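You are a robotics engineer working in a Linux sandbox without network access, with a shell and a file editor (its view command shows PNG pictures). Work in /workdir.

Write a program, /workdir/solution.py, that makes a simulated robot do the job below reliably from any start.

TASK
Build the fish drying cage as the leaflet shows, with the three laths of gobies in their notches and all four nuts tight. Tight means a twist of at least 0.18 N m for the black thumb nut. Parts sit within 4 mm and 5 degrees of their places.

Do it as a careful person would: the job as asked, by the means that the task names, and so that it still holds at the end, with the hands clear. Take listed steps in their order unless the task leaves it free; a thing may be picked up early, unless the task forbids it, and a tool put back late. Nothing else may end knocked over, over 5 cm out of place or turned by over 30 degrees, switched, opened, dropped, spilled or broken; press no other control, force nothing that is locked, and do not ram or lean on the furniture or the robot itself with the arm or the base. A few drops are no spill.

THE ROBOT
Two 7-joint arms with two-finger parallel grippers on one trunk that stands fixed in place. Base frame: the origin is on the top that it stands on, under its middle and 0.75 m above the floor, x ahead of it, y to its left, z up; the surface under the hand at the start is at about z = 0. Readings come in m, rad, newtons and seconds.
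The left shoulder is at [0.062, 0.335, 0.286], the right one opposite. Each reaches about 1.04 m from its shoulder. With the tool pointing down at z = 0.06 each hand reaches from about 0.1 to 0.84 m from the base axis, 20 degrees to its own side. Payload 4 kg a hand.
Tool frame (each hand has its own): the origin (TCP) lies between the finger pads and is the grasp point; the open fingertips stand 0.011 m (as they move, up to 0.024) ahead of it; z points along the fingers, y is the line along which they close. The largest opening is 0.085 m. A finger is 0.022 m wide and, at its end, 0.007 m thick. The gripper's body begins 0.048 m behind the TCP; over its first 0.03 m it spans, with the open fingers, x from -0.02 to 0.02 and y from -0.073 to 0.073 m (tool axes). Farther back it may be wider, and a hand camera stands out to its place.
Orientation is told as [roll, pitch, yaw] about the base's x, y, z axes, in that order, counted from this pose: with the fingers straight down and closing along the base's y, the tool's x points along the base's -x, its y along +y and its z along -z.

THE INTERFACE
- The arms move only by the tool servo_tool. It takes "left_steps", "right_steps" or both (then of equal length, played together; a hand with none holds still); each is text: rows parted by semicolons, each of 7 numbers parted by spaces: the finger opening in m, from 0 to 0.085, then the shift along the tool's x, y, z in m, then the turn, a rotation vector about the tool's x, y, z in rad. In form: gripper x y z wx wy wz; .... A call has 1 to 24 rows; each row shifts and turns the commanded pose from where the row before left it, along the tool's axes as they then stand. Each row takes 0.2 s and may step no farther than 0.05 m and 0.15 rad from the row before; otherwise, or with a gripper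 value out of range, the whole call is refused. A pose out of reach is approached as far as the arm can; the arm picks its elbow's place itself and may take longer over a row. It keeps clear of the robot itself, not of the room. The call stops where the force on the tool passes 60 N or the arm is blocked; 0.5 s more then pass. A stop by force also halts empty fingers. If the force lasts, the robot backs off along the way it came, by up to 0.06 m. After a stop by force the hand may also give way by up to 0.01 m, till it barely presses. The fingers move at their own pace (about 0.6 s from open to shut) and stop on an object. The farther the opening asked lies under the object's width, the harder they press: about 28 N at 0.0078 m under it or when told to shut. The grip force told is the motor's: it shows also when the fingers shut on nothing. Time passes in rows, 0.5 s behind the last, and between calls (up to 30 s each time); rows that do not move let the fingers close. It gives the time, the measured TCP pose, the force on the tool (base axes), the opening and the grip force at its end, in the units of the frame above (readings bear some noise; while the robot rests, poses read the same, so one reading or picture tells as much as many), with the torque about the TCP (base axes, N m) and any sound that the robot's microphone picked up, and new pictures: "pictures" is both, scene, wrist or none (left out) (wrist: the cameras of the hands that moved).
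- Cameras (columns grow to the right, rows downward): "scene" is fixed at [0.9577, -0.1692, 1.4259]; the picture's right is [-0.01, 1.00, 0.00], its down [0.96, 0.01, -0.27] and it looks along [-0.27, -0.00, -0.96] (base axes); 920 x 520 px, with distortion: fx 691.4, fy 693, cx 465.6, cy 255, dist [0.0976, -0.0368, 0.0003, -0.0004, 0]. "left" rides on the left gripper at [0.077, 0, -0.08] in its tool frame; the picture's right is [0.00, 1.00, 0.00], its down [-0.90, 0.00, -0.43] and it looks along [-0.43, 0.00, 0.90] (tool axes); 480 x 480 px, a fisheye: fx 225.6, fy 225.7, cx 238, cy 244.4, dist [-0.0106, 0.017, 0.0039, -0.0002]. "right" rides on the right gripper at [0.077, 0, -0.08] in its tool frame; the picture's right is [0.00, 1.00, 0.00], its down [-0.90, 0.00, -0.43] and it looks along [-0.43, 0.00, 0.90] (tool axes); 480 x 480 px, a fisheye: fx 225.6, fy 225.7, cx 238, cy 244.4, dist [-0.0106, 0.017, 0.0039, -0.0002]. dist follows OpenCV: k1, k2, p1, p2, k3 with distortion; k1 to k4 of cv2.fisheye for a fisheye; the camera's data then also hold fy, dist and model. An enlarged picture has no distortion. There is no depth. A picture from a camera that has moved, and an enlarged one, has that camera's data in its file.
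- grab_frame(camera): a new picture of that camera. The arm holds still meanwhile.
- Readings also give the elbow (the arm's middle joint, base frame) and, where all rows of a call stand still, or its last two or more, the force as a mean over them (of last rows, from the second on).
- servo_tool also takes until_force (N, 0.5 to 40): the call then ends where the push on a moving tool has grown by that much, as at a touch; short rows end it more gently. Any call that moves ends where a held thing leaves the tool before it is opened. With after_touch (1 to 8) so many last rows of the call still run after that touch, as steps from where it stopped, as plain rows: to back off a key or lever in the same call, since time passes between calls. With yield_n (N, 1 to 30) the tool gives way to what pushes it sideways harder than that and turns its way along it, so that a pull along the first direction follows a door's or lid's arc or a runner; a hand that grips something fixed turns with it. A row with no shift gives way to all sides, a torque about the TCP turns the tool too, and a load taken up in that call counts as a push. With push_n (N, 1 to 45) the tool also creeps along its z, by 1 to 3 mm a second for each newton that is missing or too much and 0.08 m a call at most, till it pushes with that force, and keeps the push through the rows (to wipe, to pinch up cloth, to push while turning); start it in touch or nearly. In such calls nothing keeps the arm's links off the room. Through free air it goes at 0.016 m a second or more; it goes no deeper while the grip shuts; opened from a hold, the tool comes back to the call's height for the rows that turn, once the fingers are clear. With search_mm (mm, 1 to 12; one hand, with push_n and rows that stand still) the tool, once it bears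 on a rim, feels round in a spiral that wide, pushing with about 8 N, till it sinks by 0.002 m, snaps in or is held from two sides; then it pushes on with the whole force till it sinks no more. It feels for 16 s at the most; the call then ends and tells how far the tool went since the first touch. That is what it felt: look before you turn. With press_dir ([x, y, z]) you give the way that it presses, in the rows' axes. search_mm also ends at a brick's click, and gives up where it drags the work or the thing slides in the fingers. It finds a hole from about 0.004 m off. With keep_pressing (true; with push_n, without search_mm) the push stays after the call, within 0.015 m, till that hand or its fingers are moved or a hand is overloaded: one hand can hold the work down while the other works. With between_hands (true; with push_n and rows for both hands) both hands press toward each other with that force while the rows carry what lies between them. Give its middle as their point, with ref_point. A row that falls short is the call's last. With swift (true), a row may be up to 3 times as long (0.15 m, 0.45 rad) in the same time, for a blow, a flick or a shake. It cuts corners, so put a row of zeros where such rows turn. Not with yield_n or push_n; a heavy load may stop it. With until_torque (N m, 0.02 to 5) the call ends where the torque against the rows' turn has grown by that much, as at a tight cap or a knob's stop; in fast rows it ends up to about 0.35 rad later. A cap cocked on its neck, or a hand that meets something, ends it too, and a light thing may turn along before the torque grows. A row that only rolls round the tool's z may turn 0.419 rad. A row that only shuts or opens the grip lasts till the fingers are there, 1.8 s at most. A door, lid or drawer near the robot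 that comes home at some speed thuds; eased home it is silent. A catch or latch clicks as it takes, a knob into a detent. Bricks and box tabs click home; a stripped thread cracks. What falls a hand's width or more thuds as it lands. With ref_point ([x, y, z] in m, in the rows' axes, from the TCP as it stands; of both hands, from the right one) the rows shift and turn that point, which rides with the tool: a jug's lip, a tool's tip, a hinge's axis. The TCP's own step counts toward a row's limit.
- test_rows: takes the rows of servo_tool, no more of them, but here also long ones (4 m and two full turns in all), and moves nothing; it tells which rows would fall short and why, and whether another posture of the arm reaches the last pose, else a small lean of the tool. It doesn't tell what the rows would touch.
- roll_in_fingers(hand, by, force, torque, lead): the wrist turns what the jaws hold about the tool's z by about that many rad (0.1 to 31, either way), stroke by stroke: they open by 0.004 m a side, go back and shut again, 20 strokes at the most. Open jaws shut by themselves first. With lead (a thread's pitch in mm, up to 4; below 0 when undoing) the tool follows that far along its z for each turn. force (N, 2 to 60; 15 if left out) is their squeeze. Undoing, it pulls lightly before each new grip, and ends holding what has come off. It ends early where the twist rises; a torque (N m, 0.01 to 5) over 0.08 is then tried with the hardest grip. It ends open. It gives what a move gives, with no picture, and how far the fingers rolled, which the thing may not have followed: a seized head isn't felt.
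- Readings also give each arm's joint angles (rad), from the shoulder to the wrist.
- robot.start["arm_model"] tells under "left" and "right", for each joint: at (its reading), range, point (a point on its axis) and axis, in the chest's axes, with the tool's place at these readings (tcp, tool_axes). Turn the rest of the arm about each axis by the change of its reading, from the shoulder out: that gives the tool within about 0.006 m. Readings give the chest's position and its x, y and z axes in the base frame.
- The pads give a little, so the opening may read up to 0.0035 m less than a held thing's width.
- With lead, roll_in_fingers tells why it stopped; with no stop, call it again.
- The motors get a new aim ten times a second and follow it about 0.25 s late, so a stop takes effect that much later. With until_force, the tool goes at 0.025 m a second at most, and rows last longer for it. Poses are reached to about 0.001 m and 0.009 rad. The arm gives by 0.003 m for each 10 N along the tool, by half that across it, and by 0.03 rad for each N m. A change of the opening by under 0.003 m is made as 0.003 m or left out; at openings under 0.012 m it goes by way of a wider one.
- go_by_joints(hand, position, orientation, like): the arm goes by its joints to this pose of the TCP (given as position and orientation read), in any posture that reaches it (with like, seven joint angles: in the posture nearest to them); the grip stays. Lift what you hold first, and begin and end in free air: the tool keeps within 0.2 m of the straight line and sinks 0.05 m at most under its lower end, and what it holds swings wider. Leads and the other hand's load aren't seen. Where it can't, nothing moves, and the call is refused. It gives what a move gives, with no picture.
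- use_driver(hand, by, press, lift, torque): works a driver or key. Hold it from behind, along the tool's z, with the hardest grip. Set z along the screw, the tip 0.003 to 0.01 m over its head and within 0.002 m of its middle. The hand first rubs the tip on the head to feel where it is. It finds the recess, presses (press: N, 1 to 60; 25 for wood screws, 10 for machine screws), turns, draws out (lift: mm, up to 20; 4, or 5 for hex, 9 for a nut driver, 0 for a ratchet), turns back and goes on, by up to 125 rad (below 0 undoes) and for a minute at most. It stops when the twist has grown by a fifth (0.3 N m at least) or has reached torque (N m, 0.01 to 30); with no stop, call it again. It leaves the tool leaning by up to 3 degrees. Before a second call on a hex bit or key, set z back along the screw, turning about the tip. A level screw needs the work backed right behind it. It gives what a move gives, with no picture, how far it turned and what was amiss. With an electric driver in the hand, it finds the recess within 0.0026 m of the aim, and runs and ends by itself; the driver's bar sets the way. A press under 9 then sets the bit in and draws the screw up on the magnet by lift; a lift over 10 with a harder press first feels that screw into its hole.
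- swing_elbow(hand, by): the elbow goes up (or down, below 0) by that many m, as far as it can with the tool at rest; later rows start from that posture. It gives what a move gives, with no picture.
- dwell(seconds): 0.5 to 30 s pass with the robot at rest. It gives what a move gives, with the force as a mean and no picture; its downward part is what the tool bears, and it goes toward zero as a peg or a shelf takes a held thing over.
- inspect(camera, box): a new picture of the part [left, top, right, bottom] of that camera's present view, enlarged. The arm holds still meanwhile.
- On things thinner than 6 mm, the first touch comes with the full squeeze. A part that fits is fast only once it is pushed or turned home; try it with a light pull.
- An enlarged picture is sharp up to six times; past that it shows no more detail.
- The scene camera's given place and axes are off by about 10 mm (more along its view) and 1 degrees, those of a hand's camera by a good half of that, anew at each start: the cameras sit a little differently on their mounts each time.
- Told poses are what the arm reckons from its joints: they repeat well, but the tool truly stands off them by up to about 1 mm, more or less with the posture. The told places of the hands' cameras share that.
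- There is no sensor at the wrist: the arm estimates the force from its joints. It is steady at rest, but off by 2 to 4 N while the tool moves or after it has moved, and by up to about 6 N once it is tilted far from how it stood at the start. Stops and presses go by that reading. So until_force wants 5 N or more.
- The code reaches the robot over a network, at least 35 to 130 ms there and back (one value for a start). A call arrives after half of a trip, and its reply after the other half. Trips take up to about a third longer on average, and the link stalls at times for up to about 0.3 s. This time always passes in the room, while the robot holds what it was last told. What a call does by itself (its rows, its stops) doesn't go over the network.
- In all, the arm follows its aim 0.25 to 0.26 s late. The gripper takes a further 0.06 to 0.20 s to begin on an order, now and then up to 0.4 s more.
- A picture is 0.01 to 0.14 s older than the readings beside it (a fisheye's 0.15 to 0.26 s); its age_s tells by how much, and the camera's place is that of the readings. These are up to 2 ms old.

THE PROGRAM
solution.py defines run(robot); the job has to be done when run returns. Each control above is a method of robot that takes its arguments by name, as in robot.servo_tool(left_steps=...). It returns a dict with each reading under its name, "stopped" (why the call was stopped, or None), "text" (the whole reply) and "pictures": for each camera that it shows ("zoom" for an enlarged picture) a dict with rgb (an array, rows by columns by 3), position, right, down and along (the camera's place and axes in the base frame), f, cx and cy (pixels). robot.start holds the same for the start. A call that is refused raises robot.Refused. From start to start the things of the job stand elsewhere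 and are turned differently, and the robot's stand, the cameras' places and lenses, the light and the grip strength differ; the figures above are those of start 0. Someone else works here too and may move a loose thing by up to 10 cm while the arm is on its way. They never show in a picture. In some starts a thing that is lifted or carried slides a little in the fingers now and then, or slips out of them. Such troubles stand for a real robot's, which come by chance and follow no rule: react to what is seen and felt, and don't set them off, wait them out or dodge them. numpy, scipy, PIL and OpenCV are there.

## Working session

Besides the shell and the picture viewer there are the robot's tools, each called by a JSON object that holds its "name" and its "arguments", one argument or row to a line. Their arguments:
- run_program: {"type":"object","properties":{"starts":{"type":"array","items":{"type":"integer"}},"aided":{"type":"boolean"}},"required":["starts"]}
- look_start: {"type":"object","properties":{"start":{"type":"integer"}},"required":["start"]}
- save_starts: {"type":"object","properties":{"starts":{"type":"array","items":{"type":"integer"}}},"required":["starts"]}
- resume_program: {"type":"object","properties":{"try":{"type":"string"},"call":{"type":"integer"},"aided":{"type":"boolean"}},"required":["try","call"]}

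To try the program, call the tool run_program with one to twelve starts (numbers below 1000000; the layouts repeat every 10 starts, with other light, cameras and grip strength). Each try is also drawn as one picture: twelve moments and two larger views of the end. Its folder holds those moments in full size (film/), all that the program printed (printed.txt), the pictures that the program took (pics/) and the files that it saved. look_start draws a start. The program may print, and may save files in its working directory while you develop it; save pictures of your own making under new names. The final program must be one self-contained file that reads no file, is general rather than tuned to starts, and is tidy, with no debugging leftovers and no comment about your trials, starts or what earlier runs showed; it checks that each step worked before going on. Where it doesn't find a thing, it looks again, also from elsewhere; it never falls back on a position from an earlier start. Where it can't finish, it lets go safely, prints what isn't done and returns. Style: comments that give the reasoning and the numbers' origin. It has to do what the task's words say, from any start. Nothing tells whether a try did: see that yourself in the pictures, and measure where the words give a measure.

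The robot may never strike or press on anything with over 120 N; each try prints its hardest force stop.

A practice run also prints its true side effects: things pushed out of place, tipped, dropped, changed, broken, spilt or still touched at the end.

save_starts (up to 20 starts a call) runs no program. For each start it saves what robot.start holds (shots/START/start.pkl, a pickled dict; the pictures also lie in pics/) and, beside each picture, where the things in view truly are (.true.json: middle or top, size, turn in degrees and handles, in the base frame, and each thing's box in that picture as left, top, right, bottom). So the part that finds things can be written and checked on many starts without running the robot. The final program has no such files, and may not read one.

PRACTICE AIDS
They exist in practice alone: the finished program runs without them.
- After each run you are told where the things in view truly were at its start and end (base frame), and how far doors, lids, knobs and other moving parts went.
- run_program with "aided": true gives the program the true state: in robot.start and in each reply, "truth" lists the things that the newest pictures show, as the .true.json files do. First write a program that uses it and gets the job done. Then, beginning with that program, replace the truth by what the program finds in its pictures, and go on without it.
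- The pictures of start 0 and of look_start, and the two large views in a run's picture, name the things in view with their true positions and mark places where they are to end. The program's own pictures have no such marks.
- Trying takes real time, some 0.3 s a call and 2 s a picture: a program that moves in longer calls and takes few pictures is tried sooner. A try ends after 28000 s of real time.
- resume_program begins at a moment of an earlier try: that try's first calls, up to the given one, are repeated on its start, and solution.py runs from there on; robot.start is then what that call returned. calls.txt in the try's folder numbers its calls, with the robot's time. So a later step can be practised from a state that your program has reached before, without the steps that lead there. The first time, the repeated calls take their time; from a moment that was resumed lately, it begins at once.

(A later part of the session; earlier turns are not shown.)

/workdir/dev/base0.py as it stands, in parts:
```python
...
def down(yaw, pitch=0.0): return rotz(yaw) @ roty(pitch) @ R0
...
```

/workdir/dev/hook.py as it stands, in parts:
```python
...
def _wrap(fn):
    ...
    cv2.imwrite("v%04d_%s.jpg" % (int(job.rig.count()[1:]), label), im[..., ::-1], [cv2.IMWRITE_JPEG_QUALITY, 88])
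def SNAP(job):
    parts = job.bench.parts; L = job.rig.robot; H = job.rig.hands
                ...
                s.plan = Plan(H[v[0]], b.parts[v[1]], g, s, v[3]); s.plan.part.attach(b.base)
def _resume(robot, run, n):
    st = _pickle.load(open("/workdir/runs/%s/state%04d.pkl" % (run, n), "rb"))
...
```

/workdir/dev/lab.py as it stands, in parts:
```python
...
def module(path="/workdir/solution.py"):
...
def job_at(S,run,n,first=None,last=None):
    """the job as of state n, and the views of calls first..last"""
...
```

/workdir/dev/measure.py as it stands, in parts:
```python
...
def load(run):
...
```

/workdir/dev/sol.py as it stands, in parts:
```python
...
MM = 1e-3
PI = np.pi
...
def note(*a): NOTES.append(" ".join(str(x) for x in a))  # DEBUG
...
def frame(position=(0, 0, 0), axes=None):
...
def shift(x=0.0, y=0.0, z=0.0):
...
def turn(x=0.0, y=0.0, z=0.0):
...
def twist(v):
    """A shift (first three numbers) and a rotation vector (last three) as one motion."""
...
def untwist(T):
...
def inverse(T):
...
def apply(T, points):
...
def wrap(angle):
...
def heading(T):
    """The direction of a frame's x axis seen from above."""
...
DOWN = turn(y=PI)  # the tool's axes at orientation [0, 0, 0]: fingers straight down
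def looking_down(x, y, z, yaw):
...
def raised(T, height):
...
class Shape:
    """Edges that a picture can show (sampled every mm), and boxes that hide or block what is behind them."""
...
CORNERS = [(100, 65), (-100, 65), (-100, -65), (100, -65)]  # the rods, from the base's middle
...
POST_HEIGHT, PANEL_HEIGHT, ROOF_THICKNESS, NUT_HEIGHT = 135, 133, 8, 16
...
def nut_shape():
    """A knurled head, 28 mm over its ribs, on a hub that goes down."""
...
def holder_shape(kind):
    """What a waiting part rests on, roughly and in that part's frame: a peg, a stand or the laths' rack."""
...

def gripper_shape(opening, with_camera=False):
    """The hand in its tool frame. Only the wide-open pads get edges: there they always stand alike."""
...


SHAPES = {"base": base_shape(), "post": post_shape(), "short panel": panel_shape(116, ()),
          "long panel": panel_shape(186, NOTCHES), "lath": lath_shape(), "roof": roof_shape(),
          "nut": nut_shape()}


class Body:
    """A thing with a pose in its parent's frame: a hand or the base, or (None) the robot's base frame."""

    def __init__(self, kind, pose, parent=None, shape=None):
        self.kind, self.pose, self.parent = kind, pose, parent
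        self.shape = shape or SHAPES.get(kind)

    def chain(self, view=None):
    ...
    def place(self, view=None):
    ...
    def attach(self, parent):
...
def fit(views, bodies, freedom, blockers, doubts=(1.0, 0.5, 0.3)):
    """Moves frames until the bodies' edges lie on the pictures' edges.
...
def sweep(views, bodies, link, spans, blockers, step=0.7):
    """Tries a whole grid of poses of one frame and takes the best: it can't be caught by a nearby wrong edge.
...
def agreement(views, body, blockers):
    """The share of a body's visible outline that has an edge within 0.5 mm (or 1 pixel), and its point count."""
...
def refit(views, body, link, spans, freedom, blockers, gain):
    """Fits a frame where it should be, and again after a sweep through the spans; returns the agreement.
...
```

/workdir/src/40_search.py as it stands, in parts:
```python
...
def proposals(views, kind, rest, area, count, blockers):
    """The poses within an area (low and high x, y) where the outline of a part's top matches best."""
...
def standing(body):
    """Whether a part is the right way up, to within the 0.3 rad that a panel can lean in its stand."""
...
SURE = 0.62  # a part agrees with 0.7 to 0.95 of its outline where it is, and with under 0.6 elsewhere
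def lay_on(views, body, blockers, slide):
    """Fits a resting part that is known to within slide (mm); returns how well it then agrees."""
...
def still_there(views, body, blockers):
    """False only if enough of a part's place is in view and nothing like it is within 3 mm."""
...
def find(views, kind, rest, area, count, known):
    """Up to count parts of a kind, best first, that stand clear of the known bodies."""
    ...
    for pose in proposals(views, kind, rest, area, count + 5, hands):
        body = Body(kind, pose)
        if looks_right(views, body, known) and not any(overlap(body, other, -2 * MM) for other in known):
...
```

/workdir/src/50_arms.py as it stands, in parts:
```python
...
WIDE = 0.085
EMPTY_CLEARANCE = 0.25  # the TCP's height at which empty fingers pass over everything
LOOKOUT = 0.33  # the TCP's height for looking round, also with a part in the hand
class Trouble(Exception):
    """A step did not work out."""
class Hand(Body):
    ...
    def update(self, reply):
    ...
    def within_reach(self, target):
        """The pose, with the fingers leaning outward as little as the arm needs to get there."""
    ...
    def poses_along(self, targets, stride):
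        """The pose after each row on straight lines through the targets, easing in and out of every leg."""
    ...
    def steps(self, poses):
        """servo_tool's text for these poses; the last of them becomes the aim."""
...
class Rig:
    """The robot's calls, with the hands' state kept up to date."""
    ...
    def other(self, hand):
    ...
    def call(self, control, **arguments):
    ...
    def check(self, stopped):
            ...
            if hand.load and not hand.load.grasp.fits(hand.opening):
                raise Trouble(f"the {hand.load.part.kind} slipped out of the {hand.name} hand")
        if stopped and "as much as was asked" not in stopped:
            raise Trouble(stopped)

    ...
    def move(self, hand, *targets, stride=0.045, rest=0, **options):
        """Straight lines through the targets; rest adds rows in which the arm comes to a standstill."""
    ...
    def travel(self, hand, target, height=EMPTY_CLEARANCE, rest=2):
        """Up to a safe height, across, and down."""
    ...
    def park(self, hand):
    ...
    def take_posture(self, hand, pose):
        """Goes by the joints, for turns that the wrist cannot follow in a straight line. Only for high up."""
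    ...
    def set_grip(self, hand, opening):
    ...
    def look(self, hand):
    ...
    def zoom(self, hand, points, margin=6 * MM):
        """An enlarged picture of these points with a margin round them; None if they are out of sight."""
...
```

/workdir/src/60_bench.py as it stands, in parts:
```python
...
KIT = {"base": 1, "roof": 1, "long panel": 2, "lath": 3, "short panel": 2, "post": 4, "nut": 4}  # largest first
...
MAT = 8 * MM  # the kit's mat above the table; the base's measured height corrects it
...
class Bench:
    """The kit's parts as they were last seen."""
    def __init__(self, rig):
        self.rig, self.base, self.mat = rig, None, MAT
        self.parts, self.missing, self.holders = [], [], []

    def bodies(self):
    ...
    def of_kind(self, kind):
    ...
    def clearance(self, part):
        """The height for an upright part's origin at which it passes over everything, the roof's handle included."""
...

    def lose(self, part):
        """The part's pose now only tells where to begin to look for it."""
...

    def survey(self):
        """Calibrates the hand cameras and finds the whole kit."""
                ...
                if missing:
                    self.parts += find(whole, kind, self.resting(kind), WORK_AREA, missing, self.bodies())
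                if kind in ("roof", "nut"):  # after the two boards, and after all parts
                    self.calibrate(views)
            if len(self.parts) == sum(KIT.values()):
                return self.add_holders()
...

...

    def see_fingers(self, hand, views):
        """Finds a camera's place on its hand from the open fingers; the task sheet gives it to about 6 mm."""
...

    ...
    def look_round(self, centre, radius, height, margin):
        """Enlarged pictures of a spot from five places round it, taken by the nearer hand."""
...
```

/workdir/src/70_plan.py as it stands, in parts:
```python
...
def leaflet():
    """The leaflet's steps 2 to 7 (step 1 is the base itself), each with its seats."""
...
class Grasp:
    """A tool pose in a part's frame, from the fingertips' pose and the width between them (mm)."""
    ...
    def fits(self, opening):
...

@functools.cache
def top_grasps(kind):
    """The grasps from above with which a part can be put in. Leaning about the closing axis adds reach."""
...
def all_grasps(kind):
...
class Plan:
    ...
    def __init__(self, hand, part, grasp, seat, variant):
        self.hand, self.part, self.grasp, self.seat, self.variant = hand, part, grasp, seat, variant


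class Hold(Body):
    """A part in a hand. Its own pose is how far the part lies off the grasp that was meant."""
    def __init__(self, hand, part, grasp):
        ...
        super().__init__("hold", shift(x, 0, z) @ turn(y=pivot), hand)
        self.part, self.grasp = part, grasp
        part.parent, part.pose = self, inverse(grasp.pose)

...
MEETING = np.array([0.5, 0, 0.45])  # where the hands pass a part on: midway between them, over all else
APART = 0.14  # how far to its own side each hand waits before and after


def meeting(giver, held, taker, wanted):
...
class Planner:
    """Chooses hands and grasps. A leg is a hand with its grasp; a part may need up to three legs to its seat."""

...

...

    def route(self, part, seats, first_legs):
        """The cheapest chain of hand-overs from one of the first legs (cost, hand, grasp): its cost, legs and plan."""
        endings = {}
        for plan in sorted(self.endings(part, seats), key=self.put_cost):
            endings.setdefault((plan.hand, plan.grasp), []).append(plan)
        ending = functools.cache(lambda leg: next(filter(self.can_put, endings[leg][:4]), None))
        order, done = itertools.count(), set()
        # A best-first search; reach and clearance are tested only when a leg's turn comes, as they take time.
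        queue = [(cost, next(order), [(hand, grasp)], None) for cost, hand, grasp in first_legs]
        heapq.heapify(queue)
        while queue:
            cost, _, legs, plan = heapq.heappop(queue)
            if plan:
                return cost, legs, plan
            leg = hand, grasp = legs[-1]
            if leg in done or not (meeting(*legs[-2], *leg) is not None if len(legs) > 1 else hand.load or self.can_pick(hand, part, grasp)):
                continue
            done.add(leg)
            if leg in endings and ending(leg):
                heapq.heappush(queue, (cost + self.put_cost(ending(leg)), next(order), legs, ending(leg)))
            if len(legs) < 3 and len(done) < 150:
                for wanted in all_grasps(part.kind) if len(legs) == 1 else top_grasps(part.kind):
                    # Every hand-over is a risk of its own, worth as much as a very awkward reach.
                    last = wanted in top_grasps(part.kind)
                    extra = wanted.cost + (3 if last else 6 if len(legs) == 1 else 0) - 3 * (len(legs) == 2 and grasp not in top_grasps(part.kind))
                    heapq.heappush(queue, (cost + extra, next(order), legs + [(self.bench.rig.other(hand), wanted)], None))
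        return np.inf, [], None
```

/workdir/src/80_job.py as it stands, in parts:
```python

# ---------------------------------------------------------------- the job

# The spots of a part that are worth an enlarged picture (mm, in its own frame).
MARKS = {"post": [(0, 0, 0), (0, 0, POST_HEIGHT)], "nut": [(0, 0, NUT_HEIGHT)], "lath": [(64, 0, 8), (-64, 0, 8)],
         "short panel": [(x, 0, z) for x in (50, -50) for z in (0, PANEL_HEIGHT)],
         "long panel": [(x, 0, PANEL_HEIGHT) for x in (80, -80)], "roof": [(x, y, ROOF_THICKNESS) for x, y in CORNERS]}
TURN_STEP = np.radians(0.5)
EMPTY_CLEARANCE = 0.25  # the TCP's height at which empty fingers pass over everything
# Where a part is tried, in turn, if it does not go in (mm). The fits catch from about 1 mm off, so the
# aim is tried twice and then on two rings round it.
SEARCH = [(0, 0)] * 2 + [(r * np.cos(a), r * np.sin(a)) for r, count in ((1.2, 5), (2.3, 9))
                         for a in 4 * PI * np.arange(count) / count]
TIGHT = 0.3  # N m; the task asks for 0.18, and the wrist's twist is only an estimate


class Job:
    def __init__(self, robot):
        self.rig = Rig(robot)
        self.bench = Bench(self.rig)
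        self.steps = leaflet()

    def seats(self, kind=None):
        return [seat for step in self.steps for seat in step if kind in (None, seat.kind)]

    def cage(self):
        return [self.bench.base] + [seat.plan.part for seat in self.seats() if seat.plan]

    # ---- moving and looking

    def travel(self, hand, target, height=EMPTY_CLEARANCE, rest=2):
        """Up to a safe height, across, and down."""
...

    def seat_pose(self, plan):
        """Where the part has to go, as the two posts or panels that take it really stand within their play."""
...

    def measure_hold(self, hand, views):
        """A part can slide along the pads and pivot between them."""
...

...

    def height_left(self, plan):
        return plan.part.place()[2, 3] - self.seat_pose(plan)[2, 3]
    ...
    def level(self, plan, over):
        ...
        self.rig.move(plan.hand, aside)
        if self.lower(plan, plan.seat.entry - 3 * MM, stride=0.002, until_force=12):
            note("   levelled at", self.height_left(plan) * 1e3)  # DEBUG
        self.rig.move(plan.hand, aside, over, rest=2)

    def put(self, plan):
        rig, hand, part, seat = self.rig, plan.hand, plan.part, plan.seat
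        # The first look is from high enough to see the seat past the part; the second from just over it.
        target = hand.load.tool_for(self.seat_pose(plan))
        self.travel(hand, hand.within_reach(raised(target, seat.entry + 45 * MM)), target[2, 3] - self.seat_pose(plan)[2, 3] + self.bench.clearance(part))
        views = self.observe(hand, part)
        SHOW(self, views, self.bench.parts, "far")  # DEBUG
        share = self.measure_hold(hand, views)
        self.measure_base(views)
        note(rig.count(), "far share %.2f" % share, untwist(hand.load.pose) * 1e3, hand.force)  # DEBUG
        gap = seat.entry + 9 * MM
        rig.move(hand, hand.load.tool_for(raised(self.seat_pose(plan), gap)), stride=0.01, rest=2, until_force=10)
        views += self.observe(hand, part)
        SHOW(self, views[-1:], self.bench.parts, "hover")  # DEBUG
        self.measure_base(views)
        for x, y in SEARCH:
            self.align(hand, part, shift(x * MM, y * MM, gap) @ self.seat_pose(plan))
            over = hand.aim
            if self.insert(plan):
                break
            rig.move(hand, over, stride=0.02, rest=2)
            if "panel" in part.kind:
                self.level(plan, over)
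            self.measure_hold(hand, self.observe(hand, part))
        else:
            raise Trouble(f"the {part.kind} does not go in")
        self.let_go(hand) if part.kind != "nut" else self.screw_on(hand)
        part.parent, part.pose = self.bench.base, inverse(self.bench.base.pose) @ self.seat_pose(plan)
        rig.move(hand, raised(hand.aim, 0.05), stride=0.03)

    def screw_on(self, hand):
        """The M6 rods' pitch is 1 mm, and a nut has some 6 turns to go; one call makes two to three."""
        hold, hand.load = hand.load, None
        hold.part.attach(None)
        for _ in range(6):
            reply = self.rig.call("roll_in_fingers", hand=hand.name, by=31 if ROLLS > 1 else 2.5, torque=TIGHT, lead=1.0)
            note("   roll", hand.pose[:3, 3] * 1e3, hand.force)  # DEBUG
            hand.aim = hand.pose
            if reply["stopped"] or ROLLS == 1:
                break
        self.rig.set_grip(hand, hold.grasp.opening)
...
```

```bash
cd /workdir && python3 - <<'EOF'
p='src/70_plan.py'; s=open(p).read()
a=s.index('    def route(')
s=s[:a]+'''    def route(self, part, seats, first_legs):
        """The cheapest chain of hand-overs from one of the first legs (cost, hand, grasp): its cost, legs and plan."""
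        tops, endings, queue, done, order = top_grasps(part.kind), {}, [], set(), itertools.count()
        for plan in sorted(self.endings(part, seats), key=self.put_cost):
            endings.setdefault((plan.hand, plan.grasp), []).append(plan)

        def offer(cost, legs, plan=None):
            """A leg without a grasp from above needs at least one more hand-over."""
            heapq.heappush(queue, (cost + HAND_OVER * (legs[-1][1] not in tops), next(order), cost, legs, plan))

        for cost, hand, grasp in first_legs:
            offer(cost, [(hand, grasp)])
        # A best-first search; reach and clearance take time, so they are tested only when a leg's turn comes.
        while queue:
            _, _, cost, legs, plan = heapq.heappop(queue)
            if plan:
                return cost, legs, plan
            leg = hand, grasp = legs[-1]
            if leg in done or not (meeting(*legs[-2], *leg) is not None if legs[1:] else hand.load or self.can_pick(hand, part, grasp)):
                continue
            done.add(leg)
            for plan in itertools.islice(filter(self.can_put, endings.get(leg, [])[:8]), 1):
                offer(cost + self.put_cost(plan), legs, plan)
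            if len(legs) < 4:
                for wanted in all_grasps(part.kind) if len(done) < 100 else tops:
                    offer(cost + HAND_OVER + wanted.cost, legs + [(self.bench.rig.other(hand), wanted)])
        return np.inf, [], None

    def route_from_rest(self, part, seats):
        """The best legs and plan for a part that lies anyhow. One whose two ends are alike may go in either way up."""
        routes = []
        for pose in [part.pose] + ([part.pose @ FLIPS[part.kind]] if part.kind in FLIPS and not standing(part) else []):
            part.pose = pose
            first_legs = [(self.pick_cost(hand, part, grasp), hand, grasp) for hand in self.hands for grasp in all_grasps(part.kind)]
            routes.append((*self.route(part, seats, first_legs), pose))
        _, legs, plan, part.pose = min(routes, key=lambda route: route[0])
        return legs, plan

    def choose(self, parts, seats):
        """The legs and the plan for the next part: one in a hand first, then a stray one, which may lie in the way."""
        for hand in self.hands:
            if hand.load:
                return self.route(hand.load.part, seats, [(0, hand, hand.load.grasp)])[1:]
        for part in sorted(parts, key=lambda part: not part.strayed):
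            plan = None if part.strayed else self.direct(parts, seats)
            legs, plan = ([(plan.hand, plan.grasp)], plan) if plan else self.route_from_rest(part, seats)
            if plan:
                return legs, plan
        return [], None
'''
s=s.replace('''APART = 0.14  # how far to its own side each hand waits before and after
''','''APART = 0.14  # how far to its own side each hand waits before and after
HAND_OVER = 3  # its cost: it is a risk of its own, as large as that of a very long reach
''')
s=s.replace("a part may need up to three legs to its seat","a part may need several legs to its seat")
open(p,'w').write(s)

p='src/20_shapes.py'; s=open(p).read()
s=s.replace('''def gripper_shape(opening, with_camera=False):''','''@functools.cache
def gripper_shape(opening, with_camera=False):''')
s=s.replace('''          "nut": nut_shape()}
''','''          "nut": nut_shape()}


def about_middle(kind, *rotation):
    return shift(*SHAPES[kind].middle) @ turn(*rotation) @ shift(*-SHAPES[kind].middle)


# The half turns that stand a part on its head and leave it the same.
FLIPS = {"post": about_middle("post", PI / np.sqrt(2), PI / np.sqrt(2)), "short panel": about_middle("short panel", PI)}
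''')
s+='''

class Part(Body):
    """A part of the kit. While it is lost, its pose only tells where to begin to look for it."""

    lost = strayed = False

    def lose(self):
        self.attach(None)
        self.lost = self.strayed = True
'''
open(p,'w').write(s)

p='src/40_search.py'; s=open(p).read()
s=s.replace("body = Body(kind, pose)","body = Part(kind, pose)")
open(p,'w').write(s)

p='src/50_arms.py'; s=open(p).read()
s=s.replace('''                raise Trouble(f"the {hand.load.part.kind} slipped out of the {hand.name} hand")
''','''                part, hand.grip, hand.load = hand.load.part, hand.load.grasp.opening, None
                part.lose()
                raise Trouble(f"the {part.kind} slipped out of the {hand.name} hand")
''')
open(p,'w').write(s)

p='src/60_bench.py'; s=open(p).read()
s=s.replace('''        self.rig, self.base, self.mat = rig, None, MAT
        self.parts, self.missing, self.holders = [], [], []
''','''        self.rig, self.kit, self.holders, self.base, self.mat = rig, [], [], None, MAT

    @property
    def parts(self):
        return [part for part in self.kit if not part.lost]
''')
a=s.index('    def lose(self'); b=s.index('    def survey(')
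s=s[:a]+s[b:]
s=s.replace("self.parts += find(","self.kit += find(")
a=s.index('            if len(self.parts) == sum(KIT'); b=s.index('    def see_fingers')
s=s[:a]+'''            if len(self.kit) == sum(KIT.values()):
                break
        if not self.base:
            raise Trouble("the base is not to be seen")
        self.add_holders()
        for kind, count in KIT.items():
            for _ in range(count - len(self.of_kind(kind))):
                self.kit.append(Part(kind, self.base.pose))
                self.kit[-1].lose()

    def add_holders(self):
        """The pegs, stands and rack are where the parts first stood; the rack is under the middle lath."""
        laths = self.of_kind("lath")
        laths = sorted(laths, key=lambda lath: sum(np.linalg.norm(lath.pose[:3, 3] - other.pose[:3, 3]) for other in laths))
        for part in laths[:1] + self.of_kind("post") + self.of_kind("short panel") + self.of_kind("long panel"):
            self.holders.append(Body("holder", shift(*part.pose[:3, 3]) @ turn(z=heading(part.pose)), shape=holder_shape(part.kind)))

'''+s[b:]
s+='''
    def locate_cage(self, views, cage, slide, lift=0.0):
        """Fits the base with all that stands on it, known to within slide (mm); returns how well it then agrees."""
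        sweep(views, cage, self.base, (slide, slide, 0, 0, 0, 5 * slide), self.bodies(), step=max(0.7, slide / 6))
        fit(views, cage, {self.base: (1, 1, lift, 0, 0, 3)}, self.bodies(), (0.7, 0.5, 0.3))
        shares, counts = np.array([agreement(views, body, self.bodies()) for body in cage]).T
        note("   base %.2f" % (shares @ counts / max(counts.sum(), 1)), self.base.pose[:3, 3] * 1e3, round(heading(self.base.pose) * 1e3))  # DEBUG
        return shares @ counts / max(counts.sum(), 1)

    def find_cage(self, cage):
        """Looks round the cage, which may have been bumped or moved, and returns the pictures."""
        before = self.base.pose
        views = self.look_round(before[:3, 3], 0.14, 0.3, 0.16)
        if self.locate_cage(views, cage, 8) > 0.55:
            return views
        whole, area = [view for view in views if view.fisheye is not None], (before[:2, 3] - 0.15, before[:2, 3] + 0.15)
        for kind, height in (("base", 0), ("roof", POST_HEIGHT * MM)):
            for pose in proposals(whole, kind, shift(z=before[2, 3] + height), area, 3, self.rig.hands):
                # The board looks the same after half a turn; it will have been turned by less.
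                spin = wrap(2 * (heading(pose) - heading(before))) / 2
                self.base.pose = shift(*pose[:2, 3], before[2, 3]) @ turn(z=heading(before) + spin)
                if self.locate_cage(views, cage, 8) > 0.55:
                    return views
        self.base.pose = before
        raise Trouble("the base is not to be seen")

    def search(self, part):
        return False
'''
open(p,'w').write(s)
EOF
cat > src/75_hands.py <<'EOF'


# ---------------------------------------------------------------- taking parts, passing them on, letting go

# The spots of a part that are worth an enlarged picture (mm, in its own frame).
MARKS = {"post": [(0, 0, 0), (0, 0, POST_HEIGHT)], "nut": [(0, 0, NUT_HEIGHT)], "lath": [(64, 0, 8), (-64, 0, 8)],
         "short panel": [(x, 0, z) for x in (50, -50) for z in (0, PANEL_HEIGHT)],
         "long panel": [(x, 0, PANEL_HEIGHT) for x in (80, -80)], "roof": [(x, y, ROOF_THICKNESS) for x, y in CORNERS]}
TURN_STEP = np.radians(0.5)


class Handling:
    def __init__(self, robot):
        self.rig = Rig(robot)
        self.bench = Bench(self.rig)
        self.planner = Planner(self.bench)

    def observe(self, hand, part):
        """The hand camera's picture, and enlargements of the part's marks on the camera's side."""
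        views = [self.rig.look(hand)]
        for mark in apply(part.place(), np.array(MARKS[part.kind]) * MM):
            if apply(inverse(hand.pose), mark)[0] > -0.03:
                views.append(self.rig.zoom(hand, mark, 24 * MM))
        return [view for view in views if view]

    def measure_hold(self, hand, views):
        """A part can slide along the pads and pivot between them."""
        hold = hand.load
        return refit(views, hold.part, hold, (3, 0, 10, 0, 80, 0), (0.3, 0.2, 0.2, 3, 2, 2), self.bench.bodies(), 0.05)

    def align(self, hand, body, goal, within=0.58):
        """Nudges the hand till a body that rides on it is at the goal, to within so many of the arm's steps."""
        for nudge in range(4):
            view = self.rig.look(hand)
            T = body.place()
            # The arm takes up poses in steps of 1 mm and half a degree, so only whole steps are asked for.
            spin = untwist(goal @ inverse(T))[3:] / TURN_STEP
            spin = TURN_STEP * np.round(spin) * (np.abs(spin) > within)
            way = (goal[:3, 3] - T[:3, 3] - np.cross(spin, T[:3, 3] - hand.pose[:3, 3])) / MM
            way = MM * np.round(way) * (np.abs(way) > (within, within, 1.2))
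            note("   miss", untwist(inverse(goal) @ T) * 1e3)  # DEBUG
            if np.linalg.norm(way) > 0.02:
                raise Trouble(f"the {hand.name} hand does not get where it is sent")
            if nudge == 3 or not (spin.any() or way.any()):
                return view
            self.rig.move(hand, frame(hand.aim[:3, 3] + way, turn(*spin)[:3, :3] @ hand.aim[:3, :3]), rest=2)

    def close_on(self, hand, part, grasp, goal):
        """Brings the open fingers round a part, along their own length, and shuts them. Returns what went wrong."""
        rig, opening, before = self.rig, hand.grip, goal @ shift(z=-0.035)
        rig.move(hand, before)
        if rig.move(hand, goal, stride=0.006, rest=2, until_force=10):
            problem = f"the fingers met something on the way to the {part.kind}"
        elif not still_there([self.align(hand, hand, goal, within=1.3)], part, self.bench.bodies()):
            problem = f"the {part.kind} has been moved"
        else:
            rig.set_grip(hand, 0)
            note("   opening", round(hand.opening * 1e3, 1), hand.squeeze, hand.force)  # DEBUG
            if grasp.fits(hand.opening):
                return None
            problem = f"the fingers did not close on the {part.kind}"
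            rig.set_grip(hand, opening)
        rig.move(hand, before, stride=0.02)
        return problem

    def take(self, hand, part, grasp):
        """Books a part to the hand that has closed on it, and measures how it lies there."""
        hand.load = Hold(hand, part, grasp)
        views = self.observe(hand, part)
        before = hand.load.pose  # DEBUG
        fit(views, [part], {hand.load: (1, 0.4, 0.1, 3, 1, 4)}, self.bench.bodies(), (0.7, 0.5, 0.3))
        note(self.rig.count(), "   held share %.2f" % agreement(views, part, self.bench.bodies())[0], untwist(before) * 1e3, "->", untwist(hand.load.pose) * 1e3)  # DEBUG
        SHOW(self, views, [part], "held")  # DEBUG

    def pick(self, hand, part, grasp):
        rig, bench = self.rig, self.bench
        rig.park(rig.other(hand))
        hand.grip = grasp.opening
        # With the fingers leaning far, the camera hangs lower than they do.
        goal = part.pose @ grasp.pose
        rig.travel(hand, goal @ shift(z=-0.05), EMPTY_CLEARANCE + 0.1 * (1 + goal[2, 2]))
        views = self.observe(hand, part)
        before = part.pose  # DEBUG
        seen = any(lay_on(views, part, bench.bodies(), slide) > SURE - 0.1 * part.strayed for slide in (2.5, 5))
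        note(rig.count(), "pick", part.kind, hand.name, "share %.2f" % agreement(views, part, bench.bodies())[0], "moved", untwist(inverse(before) @ part.pose) * 1e3, part.pose[:3, 3] * 1e3)  # DEBUG
        SHOW(self, views, [part], "pick")  # DEBUG
        # A leaning panel is taken half upright, which leaves it free on both sides in its stand.
        tilt = untwist(turn(z=-heading(part.pose)) @ part.pose)[3] if "panel" in part.kind and standing(part) else 0
        goal = part.pose @ turn(x=-tilt / 2) @ grasp.pose
        hand.grip = min(WIDE, hand.grip + 2 * abs(apply(inverse(goal), (part.pose @ grasp.pose)[:3, 3])[1]))
        problem = self.close_on(hand, part, grasp, goal) if seen else f"the {part.kind} is not where it was"
        if problem:
            self.planner.failed.append(goal)
            part.lose()
            raise Trouble(problem)
        self.take(hand, part, grasp)
        hand.load.home = hand.aim
        # No part weighs over 4 N; a harder pull means that it is caught on something.
        up = part.place()[:3, 2] if standing(part) else np.array([0, 0, 1])
        if rig.move(hand, shift(*0.035 * up) @ hand.aim, stride=0.005, until_force=15):
            self.planner.failed.append(goal)
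            self.set_down(hand)
            raise Trouble(f"the {part.kind} is caught on something")

    def let_go(self, hand):
        hold, hand.load = hand.load, None
        hold.part.attach(None)
        self.rig.set_grip(hand, hold.grasp.opening)

    def set_down(self, hand):
        """Puts a part back where the hand took it, or else on the nearest free spot."""
        rig, hold, part = self.rig, hand.load, hand.load.part
        target = self.bench.free_spot(hand, part) if hold.home is None else hold.home
        if np.linalg.norm(hand.aim[:2, 3] - target[:2, 3]) > 0.02 or hand.aim[2, 3] > target[2, 3] + 0.05:
            rig.travel(hand, raised(target, 0.05), LOOKOUT + 0.05)
        rig.move(hand, raised(target, -3 * MM), stride=0.005, until_force=8)
        self.let_go(hand)
        part.lose()
        rig.move(hand, hand.aim @ shift(z=-0.04), stride=0.02)

    def hand_over(self, giver, taker, grasp):
        """Passes a part to the other hand in mid-air, which is how a fallen part is turned upright."""
        rig, hold, part = self.rig, giver.load, giver.load.part
        pose = meeting(giver, hold.grasp, taker, grasp)
        goal, taker.grip = pose @ grasp.pose, grasp.opening
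        rig.park(taker)
        rig.travel(giver, self.waiting(giver, giver.aim), MEETING[2] - 0.05, rest=0)
        try:
            rig.take_posture(taker, shift(y=taker.side * APART) @ goal)
            rig.take_posture(giver, shift(y=giver.side * APART) @ pose @ hold.grasp.pose)
            rig.move(taker, goal @ shift(z=-0.1), rest=2)
            rig.move(giver, pose @ hold.grasp.pose, stride=0.03, rest=2)
            views = self.observe(taker, part)
            share = refit(views + self.observe(giver, part), part, hold, (6, 0, 10, 0, 200, 0), (1, 0.5, 1, 10, 20, 10), self.bench.bodies(), 0.03)
            note(rig.count(), "meeting share %.2f" % share, untwist(hold.pose) * 1e3)  # DEBUG
            SHOW(self, views, [part], "meet")  # DEBUG
            # The two arms reckon a little differently, so the last word is the taker's.
            rig.move(taker, part.place() @ grasp.pose @ shift(z=-0.045), rest=2)
            views += self.observe(taker, part)
            share = refit(views, part, hold, (3, 3, 3, 0, 0, 0), (2, 2, 2, 15, 15, 15), self.bench.bodies(), 0.03)
            note(rig.count(), "   taker share %.2f" % share, untwist(hold.pose) * 1e3)  # DEBUG
            SHOW(self, views[::-1], [part], "take")  # DEBUG
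            problem = self.close_on(taker, part, grasp, part.place() @ grasp.pose) if share > 0.45 else f"the {part.kind} has turned in the fingers"
            if problem:
                raise Trouble(problem)
            giver.load = None
            self.take(taker, part, grasp)
            rig.set_grip(giver, hold.grasp.opening)
        finally:
            self.separate()

    def waiting(self, hand, tool):
        """A pose high up on the hand's own side, with the tool turned as given."""
        return hand.within_reach(frame(MEETING + (0, hand.side * 0.28, 0), tool[:3, :3]))

    def separate(self):
        """The empty hand draws back first; then both go to their own sides and turn their fingers down."""
        hands = sorted(self.rig.hands, key=lambda hand: bool(hand.load))
        for hand in hands:
            back = hand.aim @ shift(z=0 if hand.load else -0.06)
            self.rig.move(hand, back, frame((back[0, 3], hand.side * max(hand.side * back[1, 3], APART), back[2, 3]), back[:3, :3]), stride=0.03)
        for hand in hands:
            self.rig.take_posture(hand, self.waiting(hand, looking_down(0, 0, 0, PI)))
EOF
python3 - <<'EOF'
p='/workdir/src/80_job.py'; s=open(p).read()
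a=s.index('    def seat_pose('); b=s.index('    def measure_hold(')
seat_pose=s[a:b]
a=s.index('    def height_left('); b=s.index('    def put(')
mid=s[a:b]
new='''

# ---------------------------------------------------------------- the job

# Where a part is tried, in turn, if it does not go in (mm). The fits catch from about 1 mm off, so the
# aim is tried twice and then on two rings round it.
SEARCH = [(0, 0)] * 2 + [(r * np.cos(a), r * np.sin(a)) for r, count in ((1.2, 5), (2.3, 9))
                         for a in 4 * PI * np.arange(count) / count]
TIGHT = 0.3  # N m; the task asks for 0.18, and the wrist's twist is only an estimate
# How far a seated part may be measured off (mm and mrad). The task allows 4 mm and 87 mrad; a part that
# rests on a rim is at least 4.5 mm high or 60 mrad aslant.
LEEWAY = np.array([3.5, 3.5, 3.8, 35, 35, 150]) * MM
SQUARE = np.radians(2.5)  # a post that is turned by more is put straight; that is half of what the task allows
PATIENCE = 6  # setbacks in a row before giving up


class Job(Handling):
    def __init__(self, robot):
        super().__init__(robot)
        self.steps = leaflet()

    def seats(self, kind=None):
        return [seat for step in self.steps for seat in step if kind in (None, seat.kind)]

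    def cage(self):
        return [self.bench.base] + [seat.plan.part for seat in self.seats() if seat.plan]

    # ---- fitting

'''+seat_pose+'''    def measure_base(self, views, lift=0.0):
        """The base is loose, and each arm reckons its place a little differently."""
        before = self.bench.base.pose
        if self.bench.locate_cage(views, self.cage(), 3, lift) < 0.5:
            self.bench.base.pose = before
            raise Trouble("the base is not where it was")

'''+mid+'''    def put(self, plan):
        rig, hand, part, seat = self.rig, plan.hand, plan.part, plan.seat
        rig.park(rig.other(hand))
        # The first look is from high enough to see the seat past the part; the second from just over it.
        target = hand.load.tool_for(self.seat_pose(plan))
        rig.travel(hand, hand.within_reach(raised(target, seat.entry + 45 * MM)), target[2, 3] - self.seat_pose(plan)[2, 3] + self.bench.clearance(part))
        views = self.observe(hand, part)
        SHOW(self, views, self.bench.parts, "far")  # DEBUG
        share = self.measure_hold(hand, views)
        note(rig.count(), "far share %.2f" % share, untwist(hand.load.pose) * 1e3, hand.force)  # DEBUG
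        self.measure_base(views)
        gap = seat.entry + 9 * MM
        rig.move(hand, hand.load.tool_for(raised(self.seat_pose(plan), gap)), stride=0.01, rest=2, until_force=10)
        views += self.observe(hand, part)
        SHOW(self, views[-1:], self.bench.parts, "hover")  # DEBUG
        self.measure_base(views)
        for x, y in SEARCH:
            self.align(hand, part, shift(x * MM, y * MM, gap) @ self.seat_pose(plan))
            over = hand.aim
            if self.insert(plan):
                break
            rig.move(hand, over, stride=0.02, rest=2)
            if "panel" in part.kind:
                self.level(plan, over)
            self.measure_hold(hand, self.observe(hand, part))
        else:
            raise Trouble(f"the {part.kind} does not go in")
        hand.load, seat.plan = None, plan
        part.parent, part.pose = self.bench.base, inverse(self.bench.base.pose) @ self.seat_pose(plan)
        if part.kind == "nut":
            self.screw(plan)
        rig.set_grip(hand, plan.grasp.opening)
        rig.move(hand, raised(hand.aim, 0.05), stride=0.03)

    def screw(self, plan):
        """The M6 rods' pitch is 1 mm, and a nut has some 6 turns to go; one call makes two to three."""
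        for _ in range(5):
            reply = self.rig.call("roll_in_fingers", hand=plan.hand.name, by=31, torque=TIGHT, lead=1.0)
            note("   roll", plan.hand.pose[:3, 3] * 1e3, plan.hand.force)  # DEBUG
            plan.hand.aim = plan.hand.pose
            if reply["stopped"]:
                break
        plan.tight = "torque asked for" in (reply["stopped"] or "")

    # ---- checking

    def inspect(self, seat):
        """Measures a part in the cage from two places and returns how far it is off (in the seat's axes).

        A part that does not sit is booked as loose again, so that it will be taken and put in anew.
        """
        rig, bench, plan = self.rig, self.bench, seat.plan
        hand, part, seated = plan.hand, plan.part, seat.nominal @ plan.variant
        rig.park(rig.other(hand))
        over = bench.base.pose @ seated @ plan.grasp.pose
        over[2, 3] = max(over[2, 3] + 0.06, EMPTY_CLEARANCE)
        # From the second place the camera looks down on the part's middle and past one of its faces.
        back = min((frame(np.r_[apply(over, (-0.08, y, 0))[:2], over[2, 3]], over[:3, :3]) for y in (0.04, -0.04)),
                   key=lambda T: np.linalg.norm(T[:2, 3] - hand.shoulder[:2]))
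        views = []
        for station in (over, back):
            rig.travel(hand, hand.within_reach(station))
            views += self.observe(hand, part)
        self.measure_base(views, lift=0.3)
        spans = {"post": (2.5, 2.5, 8, 0, 0, 120), "nut": (1.5, 1.5, 14, 0, 0, 0), "roof": (1.5, 1.5, 9, 80, 60, 0),
                 "lath": (2.5, 2.5, 9, 0, 80, 30)}.get(part.kind, (1.5, 1.5, 9, 0, 0, 0))
        freedom = np.array({"post": (1, 1, 0.7, 3, 3, 50), "nut": (1, 1, 3, 1, 1, 0)}.get(part.kind, (1.5, 1.5, 1, 8, 8, 15)))
        share = refit(views, part, part, spans, freedom, bench.bodies(), 0.04)
        off = untwist(inverse(seated) @ part.pose)
        note(rig.count(), "   placed", part.kind, "share %.2f" % share, off * 1e3)  # DEBUG
        SHOW(self, views, bench.parts, "placed")  # DEBUG
        if share < SURE - 0.1:
            seat.plan = None
            part.lose()
            raise Trouble(f"the {part.kind} is not in its place")
        if (np.abs(off) < LEEWAY).all():
            # Its height is now known better than it is seen, and will tell the base's in later pictures.
            part.pose = seated @ twist(off * (1, 1, 0, 1, 1, 1))
            fit(views, [part], {part: freedom * (1, 1, 0, 1, 1, 1)}, bench.bodies(), (0.7, 0.5, 0.3))
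        elif part.kind == "nut":
            plan.tight = False  # it has caught the thread and must not be pulled
        else:
            seat.plan, part.strayed = None, True
            part.attach(None)
            raise Trouble(f"the {part.kind} does not sit")
        plan.seen = True
        return off

    def regrip(self, plan, grasp):
        """Shuts the fingers on a part in the cage."""
        hand, part = plan.hand, plan.part
        hand.grip = grasp.opening
        self.rig.travel(hand, raised(part.place() @ grasp.pose, 0.05))
        self.measure_base(self.observe(hand, part))
        problem = self.close_on(hand, part, grasp, part.place() @ grasp.pose)
        if problem:
            raise Trouble(problem)

    def release(self, hand, grasp):
        self.rig.set_grip(hand, grasp.opening)
        self.rig.move(hand, raised(hand.aim, 0.05), stride=0.03)

    def square(self, seat):
        """A panel that brushes a groove's wall turns the post; it is taken by two corners and turned back."""
        plan, hand, post = seat.plan, seat.plan.hand, seat.plan.part
        yaw = self.inspect(seat)[5]
        plan.tries += 1
        plan.final = abs(yaw) < SQUARE or plan.tries > 3 and abs(yaw) < 2 * SQUARE
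        if plan.final:
            return
        # The corners beside the grooves are 33.6 mm apart; 5 mm outward, the pads clear the panels.
        grasps = [Grasp(shift(-3.5 * MM, -3.5 * MM, (POST_HEIGHT - 12) * MM) @ turn(z=a) @ DOWN, 33.6) for a in (PI / 4, -3 * PI / 4)]
        grasp = min(grasps, key=lambda grasp: strain(hand, post.place() @ grasp.pose))
        self.regrip(plan, grasp)
        axis = shift(*post.place()[:3, 3])
        self.rig.move(hand, axis @ turn(z=-yaw) @ inverse(axis) @ hand.aim, rest=2)
        post.pose = post.pose @ turn(z=-yaw)
        self.release(hand, grasp)

    def tighten(self, seat):
        """Once all four nuts are on, each is tried again: the later ones may have drawn the roof down."""
        plan = seat.plan
        self.rig.park(self.rig.other(plan.hand))
        self.regrip(plan, plan.grasp)
        self.screw(plan)
        self.release(plan.hand, plan.grasp)
        self.inspect(seat)
        plan.final = plan.tight
        if not plan.tight:
            raise Trouble("a nut does not come tight")

    # ---- the order of work

    def fill(self, seats):
        """Brings a part to one of these seats."""
        kind = seats[0].kind
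        loose = [part for part in self.bench.of_kind(kind) if part not in self.cage()]
        legs, plan = self.planner.choose(loose, seats)
        if plan is None:
            for part in loose:
                if part.parent is None:
                    part.lose()
            raise Trouble(f"no hand can bring a {kind} to its place" if loose else f"a {kind} is not to be seen")
        note("plan", [(hand.name, untwist(grasp.pose) * (1e3, 1e3, 1e3, 57.3, 57.3, 57.3), grasp.width * 1e3) for hand, grasp in legs] if legs[1:] else "")  # DEBUG
        if not legs[0][0].load:
            self.pick(legs[0][0], plan.part, legs[0][1])
        for (giver, _), (taker, grasp) in zip(legs, legs[1:]):
            self.hand_over(giver, taker, grasp)
        self.put(plan)

    def next_task(self):
        """What is to be done next, as a method and its arguments; None when the cage is finished."""
        if not self.bench.base:
            return (self.bench.survey,)
        for seat in self.seats():
            if seat.plan and not seat.plan.seen:
                return self.inspect, seat
        for seats in self.steps:
            empty = [seat for seat in seats if not seat.plan]
            if empty and seats[0].kind == "roof":  # the last moment at which the posts can be got at
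                for seat in self.seats("post"):
                    if not seat.plan.final:
                        return self.square, seat
            if empty:
                return self.fill, empty
        unsure = [seat for seat in self.seats("nut") if not seat.plan.final]
        return (self.tighten, min(unsure, key=lambda seat: seat.plan.tries)) if unsure else None

    def rise(self):
        for hand in self.rig.hands:
            self.rig.move(hand, hand.within_reach(raised(hand.aim, max(LOOKOUT + 0.07 * bool(hand.load) - hand.aim[2, 3], 0))))

    def recover(self, setbacks):
        """After a setback nothing is taken for granted: lost parts are sought, and the cage is checked."""
        self.rise()
        for hand in self.rig.hands:
            if hand.load and setbacks % 3 == 0:  # a new grasp may do better
                self.set_down(hand)
        if not self.bench.base:
            return
        for part in self.bench.kit:
            if part.lost:
                self.bench.search(part)
        views = self.bench.find_cage(self.cage())
        for seat in self.seats("lath"):  # they lie loose in their notches
            if seat.plan and not still_there(views, seat.plan.part, self.bench.bodies()):
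                seat.plan.part.lose()
                seat.plan = None

    def build(self):
        setbacks = 0
        for _ in range(120):  # 16 parts and their checks make about 45 tasks
            try:
                if setbacks:
                    self.recover(setbacks)
                task = self.next_task()
                if task is None:
                    return
                SNAP(self, task)  # DEBUG
                task[0](*task[1:])
                setbacks = 0
            except Trouble as trouble:
                print("Setback:", trouble)
                note("SETBACK", self.rig.count(), trouble)  # DEBUG
                setbacks += 1
                if setbacks > PATIENCE:
                    return

    def finish(self):
        """Lets go of whatever is still held, clears the hands and tells what is left undone."""
        try:
            self.rise()
            for hand in self.rig.hands:
                if hand.load:
                    self.set_down(hand)
                self.rig.park(hand)
        except Trouble as trouble:
            print("Setback:", trouble)
        undone = [f"a {seat.kind} is missing" for seat in self.seats() if not (seat.plan and seat.plan.seen)]
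        undone += ["a nut is not known to be tight" for seat in self.seats("nut") if seat.plan and not seat.plan.final]
        print("Not done: " + "; ".join(undone) if undone else "The cage is built and all four nuts are tight.")


def run(robot):
    job = Job(robot)
    job.build()
    job.finish()
def SHOW(*a): pass  # DEBUG
def SNAP(*a): pass  # DEBUG
'''
open(p,'w').write(new)

p='/workdir/src/70_plan.py'; s=open(p).read()
s=s.replace('''        self.hand, self.part, self.grasp, self.seat, self.variant = hand, part, grasp, seat, variant
''','''        self.hand, self.part, self.grasp, self.seat, self.variant = hand, part, grasp, seat, variant
        # Once it is in: whether it was seen to sit, is tight (a nut), and has passed its last check, after how many tries.
        self.seen, self.tight, self.final, self.tries = False, False, False, 0
''')
s=s.replace('''        self.part, self.grasp = part, grasp
''','''        self.part, self.grasp, self.home = part, grasp, None  # home: the tool's pose when it was picked up
''')
open(p,'w').write(s)

p='/workdir/src/60_bench.py'; s=open(p).read()
s=s.replace('''    def survey(self):''','''    def free_spot(self, hand, part):
        """The tool's pose that stands the part in its hand on the emptiest spot nearby."""
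        spots = np.array(list(itertools.product(np.arange(0.42, 0.63, 0.05), hand.side * np.arange(0, 0.51, 0.05))))
        others = [other for other in self.parts + self.holders if other is not part]
        room = np.min([np.linalg.norm(spots - other.place()[:2, 3], axis=1) - other.shape.reach for other in others], axis=0)
        here = apply(part.place(), part.shape.corners)
        return shift(*spots[room.argmax()] - here[:, :2].mean(0), -here[:, 2].min()) @ hand.pose

    def survey(self):''')
open(p,'w').write(s)
EOF
cat > build.sh <<'EOF'
#!/bin/bash
# usage: build.sh [dev/experiment.py]   (no argument: the clean program)
cd /workdir
cat src/*.py > dev/sol.py
if [ -n "$1" ]; then cat src/*.py dev/hook.py "$@" > solution.py; else cat src/*.py | grep -v '# DEBUG$' > solution.py; fi
python3 -c "import ast;ast.parse(open('/workdir/solution.py').read())" && wc -l solution.py
EOF
./build.sh; awk 'length>140' solution.py | wc -l
```

```text
5Traceback (most recent call last):
  File "<string>", line 1, in <module>
    import ast;ast.parse(open('/workdir/solution.py').read())
               ~~~~~~~~~^^^^^^^^^^^^^^^^^^^^^^^^^^^^^^^^^^^^^
    return compile(source, filename, mode, flags,
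                   _feature_version=feature_version, optimize=optimize)
  File "<unknown>", line 1560
    self.rig.move(plan.hand, aside, over, rest=2)
    ^^^^
IndentationError: expected an indented block after 'if' statement on line 1559
```

```bash
cd /workdir && python3 - <<'EOF'
p='/workdir/src/80_job.py'; s=open(p).read()
s=s.replace('''        if self.lower(plan, plan.seat.entry - 3 * MM, stride=0.002, until_force=12):
            note(''','''        self.lower(plan, plan.seat.entry - 3 * MM, stride=0.002, until_force=12)
        note(''')
s=s.replace('''        plan = seat.plan
        self.rig.park(self.rig.other(plan.hand))
''','''        plan = seat.plan
        plan.tries += 1
        self.rig.park(self.rig.other(plan.hand))
''')
open(p,'w').write(s)
p='/workdir/dev/hook.py'; s=open(p).read()
a=s.index('def SNAP(job)'); b=s.index('def _resume')
s=s[:a]+'''def SNAP(job, task=None):
    if not job.bench.base: return
    parts = job.bench.kit; L = job.rig.robot; H = job.rig.hands
    def pl(p): return (H.index(p.hand), parts.index(p.part), top_grasps(p.part.kind).index(p.grasp), p.variant, (p.seen, p.tight, p.final, p.tries))
    st = dict(start=L.first, bench={k: v for k, v in job.bench.__dict__.items() if isinstance(v, (float, np.ndarray))}, hands=[(h.camera.pose, h.aim, h.grip) for h in H],
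              parts=[(p.kind, p.place(), p.lost, p.strayed) for p in parts], holders=[(h.pose, h.shape.boxes) for h in job.bench.holders],
              loads=[h.load and (parts.index(h.load.part), all_grasps(h.load.part.kind).index(h.load.grasp), h.load.pose, h.load.home) for h in H],
              seats=[[pl(s.plan) if s.plan else None for s in step] for step in job.steps])
    n = len(L.log) - 1 + L.offset
    _pickle.dump(st, open("state%04d.pkl" % n, "wb")); note("== state", n, "t", job.rig.robot.t, task[0].__name__ if task else "")
def _load(job, st):
    H = job.rig.hands
    for h, (c, a, g) in zip(H, st["hands"]): h.camera.pose, h.aim, h.grip = c, a, g
    b = job.bench; b.__dict__.update(st["bench"]); b.kit = [Part(v[0], v[1]) for v in st["parts"]]; b.holders = []
    for p, v in zip(b.kit, st["parts"]):
        if v[2:]: p.lost, p.strayed = v[2:]
    b.base = b.of_kind("base")[0]
    for T, boxes in st["holders"]:
        sh = Shape(); sh.boxes = list(boxes / MM); b.holders.append(Body("holder", T, shape=sh.finish()))
    for h, v in zip(H, st.get("loads", ())):
        if v:
            p = b.kit[v[0]]; h.load = Hold(h, p, all_grasps(p.kind)[v[1]]); h.load.pose, h.load.home = v[2:]
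    for step, S in zip(job.steps, st["seats"]):
        for s, v in zip(step, S):
            if v:
                p = b.kit[v[1]]
                if isinstance(v[2], dict): g = min(top_grasps(p.kind), key=lambda g: np.abs(g.pose - v[2]["pose"]).sum()); flags = (True, False, False, 0)
                else: g, flags = top_grasps(p.kind)[v[2]], v[4]
                s.plan = q = Plan(H[v[0]], p, g, s, v[3]); p.attach(b.base); q.seen, q.tight, q.final, q.tries = flags
def _start():
    import os, re
    return int(re.search(r"start(\\d+)", os.getcwd()).group(1))
def _drop(job, hand, poses, row):
    """Follows the poses and lets go in mid-move at the given row, as a slip would."""
    rig, hold = job.rig, hand.load
    row = min(row, len(poses) - 1); poses = (poses + poses[-1:] * 2)[:row + 2]
    text = hand.steps(poses[:row]); hand.grip = hold.grasp.opening + 0.01; text += "; " + hand.steps(poses[row:])
    r = rig.call("servo_tool", **{hand.name + "_steps": text})
    if r["stopped"]: hand.aim = hand.pose
    hand.load = None; hold.part.lose(); rig.call("dwell", seconds=1.5)
    note("DROP", rig.count(), hold.part.kind, "row", row, "at", hold.part.pose[:3, 3] * 1e3)
'''+s[b:]
open(p,'w').write(s)
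EOF
cat > dev/exp_job.py <<'EOF'
run=_wrap(run)
EOF
cat > dev/exp_drop.py <<'EOF'
def _exp(robot):
    n = _start(); rng = np.random.default_rng(n)
    job = Job(robot); rig, bench = job.rig, job.bench
    bench.survey(); SNAP(job)
    kinds = ["post", "nut", "lath", "short panel", "long panel", "nut"]
    used = []
    def fetch(kind):
        plan = job.planner.direct([p for p in bench.of_kind(kind) if p not in used], [job.seats(kind)[rng.integers(len(job.seats(kind)))]])
        used.append(plan.part); job.pick(plan.hand, plan.part, plan.grasp); return plan
    try:
        plan = fetch(kinds[n % 6]); a, b = plan.hand, rig.other(plan.hand); home = a.load.home
        for g in sorted(all_grasps(plan.part.kind), key=lambda g: g.cost):
            if meeting(a, plan.grasp, b, g) is not None and meeting(b, g, a, plan.grasp) is not None: break
        note("RELAY", plan.part.kind, untwist(g.pose) * (1e3, 1e3, 1e3, 57.3, 57.3, 57.3), g.width)
        job.hand_over(a, b, g); job.hand_over(b, a, plan.grasp)
        note("RELAY DONE"); print("relay ok", plan.part.kind)
        a.load.home = home; job.set_down(a); plan.part.lost = False
    except Trouble as t:
        print("relay", t); note("RELAY FAILED", t)
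        job.rise()
        for h in rig.hands:
            if h.load: job.set_down(h)
    order = list(rng.permutation(["post", "nut", "lath", "short panel", "long panel"])) + (["roof"] if n % 2 else ["post"])
    for kind in order:
        try:
            plan = fetch(str(kind)); hand, part = plan.hand, plan.part
            seat = bench.base.pose @ plan.seat.nominal @ plan.variant; target = hand.load.tool_for(seat)
            height = target[2, 3] - seat[2, 3] + bench.clearance(part); end = hand.within_reach(raised(target, plan.seat.entry + 45 * MM))
            poses = hand.poses_along([hand.within_reach(raised(T, max(height - T[2, 3], 0))) for T in (hand.aim, end)] + [end], 0.045)
            _drop(job, hand, poses[:22], int(rng.integers(1, 11)))
            job.rise(); SNAP(job)
            centre = apply(part.pose, part.shape.middle); centre[2] = 0.03
            bench.look_round(centre, 0.12, 0.28, 0.16); note("LOOKED", rig.count())
            for h in rig.hands: rig.park(h)
            rig.call("grab_frame", camera="scene")
        except Trouble as t:
            print(kind, t); note("FAILED", kind, t); job.rise()
        except AttributeError as t:
            print(kind, "no plan")
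    # out of reach: where is the commanded pose afterwards?
    h = rig.hands[0]; rig.travel(h, looking_down(0.7, 0.4, 0.35, PI)); 
    try: rig.move(h, looking_down(1.1, 0.4, 0.35, PI), rest=2)
    except Trouble as t: note("far:", t)
    note("far", h.pose[:3, 3], h.aim[:3, 3], robot.log[-1][2]["text"][:300])
    rig.move(h, shift(-0.2) @ h.aim, rest=3); note("back", h.pose[:3, 3] * 1e3, h.aim[:3, 3] * 1e3)
run = _wrap(_exp)
EOF
./build.sh && ./build.sh dev/exp_drop.py && cat > dev/t8.py <<'EOF'
from lab import *
import time
S=module(); np.set_printoptions(precision=1,suppress=True,linewidth=200)
job,_=job_at(S,"015_start20",20)
for k in S.TOP_HOLDS:
    t=time.time(); print(k,len(S.all_grasps(k)),round(time.time()-t,1),end="; ")
print()
b=job.bench; L,R=job.rig.hands
for kind in ["post","nut","lath","short panel","long panel","roof"]:
    t=time.time(); plan=job.planner.direct(b.of_kind(kind),job.seats(kind)); a=plan.hand; o=job.rig.other(a)
    ok=[g for g in S.all_grasps(kind) if S.meeting(a,plan.grasp,o,g) is not None]
    print(kind,a.name,len(ok),round(time.time()-t,1))
# lying parts
rng=np.random.default_rng(0)
for kind,rest in (("post",S.shift(z=.012)@S.turn(y=np.pi/2)),("nut",S.shift(z=.016)@S.turn(y=np.pi)),("short panel",S.shift(z=.003)@S.turn(x=np.pi/2)),("long panel",S.shift(z=.003)@S.turn(x=np.pi/2)),("lath",S.shift(z=.011)@S.turn(x=np.pi/2))):
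    for i in range(4):
        p=b.of_kind(kind)[0]; old=p.pose
        p.pose=S.shift(rng.uniform(.45,.65),rng.choice([-.72,.38,.45]),b.mat)@S.turn(z=rng.uniform(0,6.28))@rest
        t=time.time(); legs,plan=job.planner.route_from_rest(p,job.seats(kind))
        print(kind,p.pose[:2,3]*1e3,[(h.name,np.round(S.untwist(g.pose)*(1e3,1e3,1e3,57.3,57.3,57.3)).astype(int).tolist(),g.width*1e3) for h,g in legs],round(time.time()-t,1))
        p.pose=old
EOF
cd dev && time python3 t8.py
```

```text
1780 solution.py
1953 solution.py
post 324 0.2; short panel 130 0.2; long panel 100 0.1; lath 120 0.0; roof 24 0.0; nut 296 0.1; 
post right 166 3.8Traceback (most recent call last):
  File "/workdir/dev/t8.py", line 10, in <module>
    t=time.time(); plan=job.planner.direct(b.of_kind(kind),job.seats(kind)); a=plan.hand; o=job.rig.other(a)
                                                                               ^^^^^^^^^
AttributeError: 'NoneType' object has no attribute 'hand'

real	0m6.052s
user	0m5.553s
sys	0m0.290s
```

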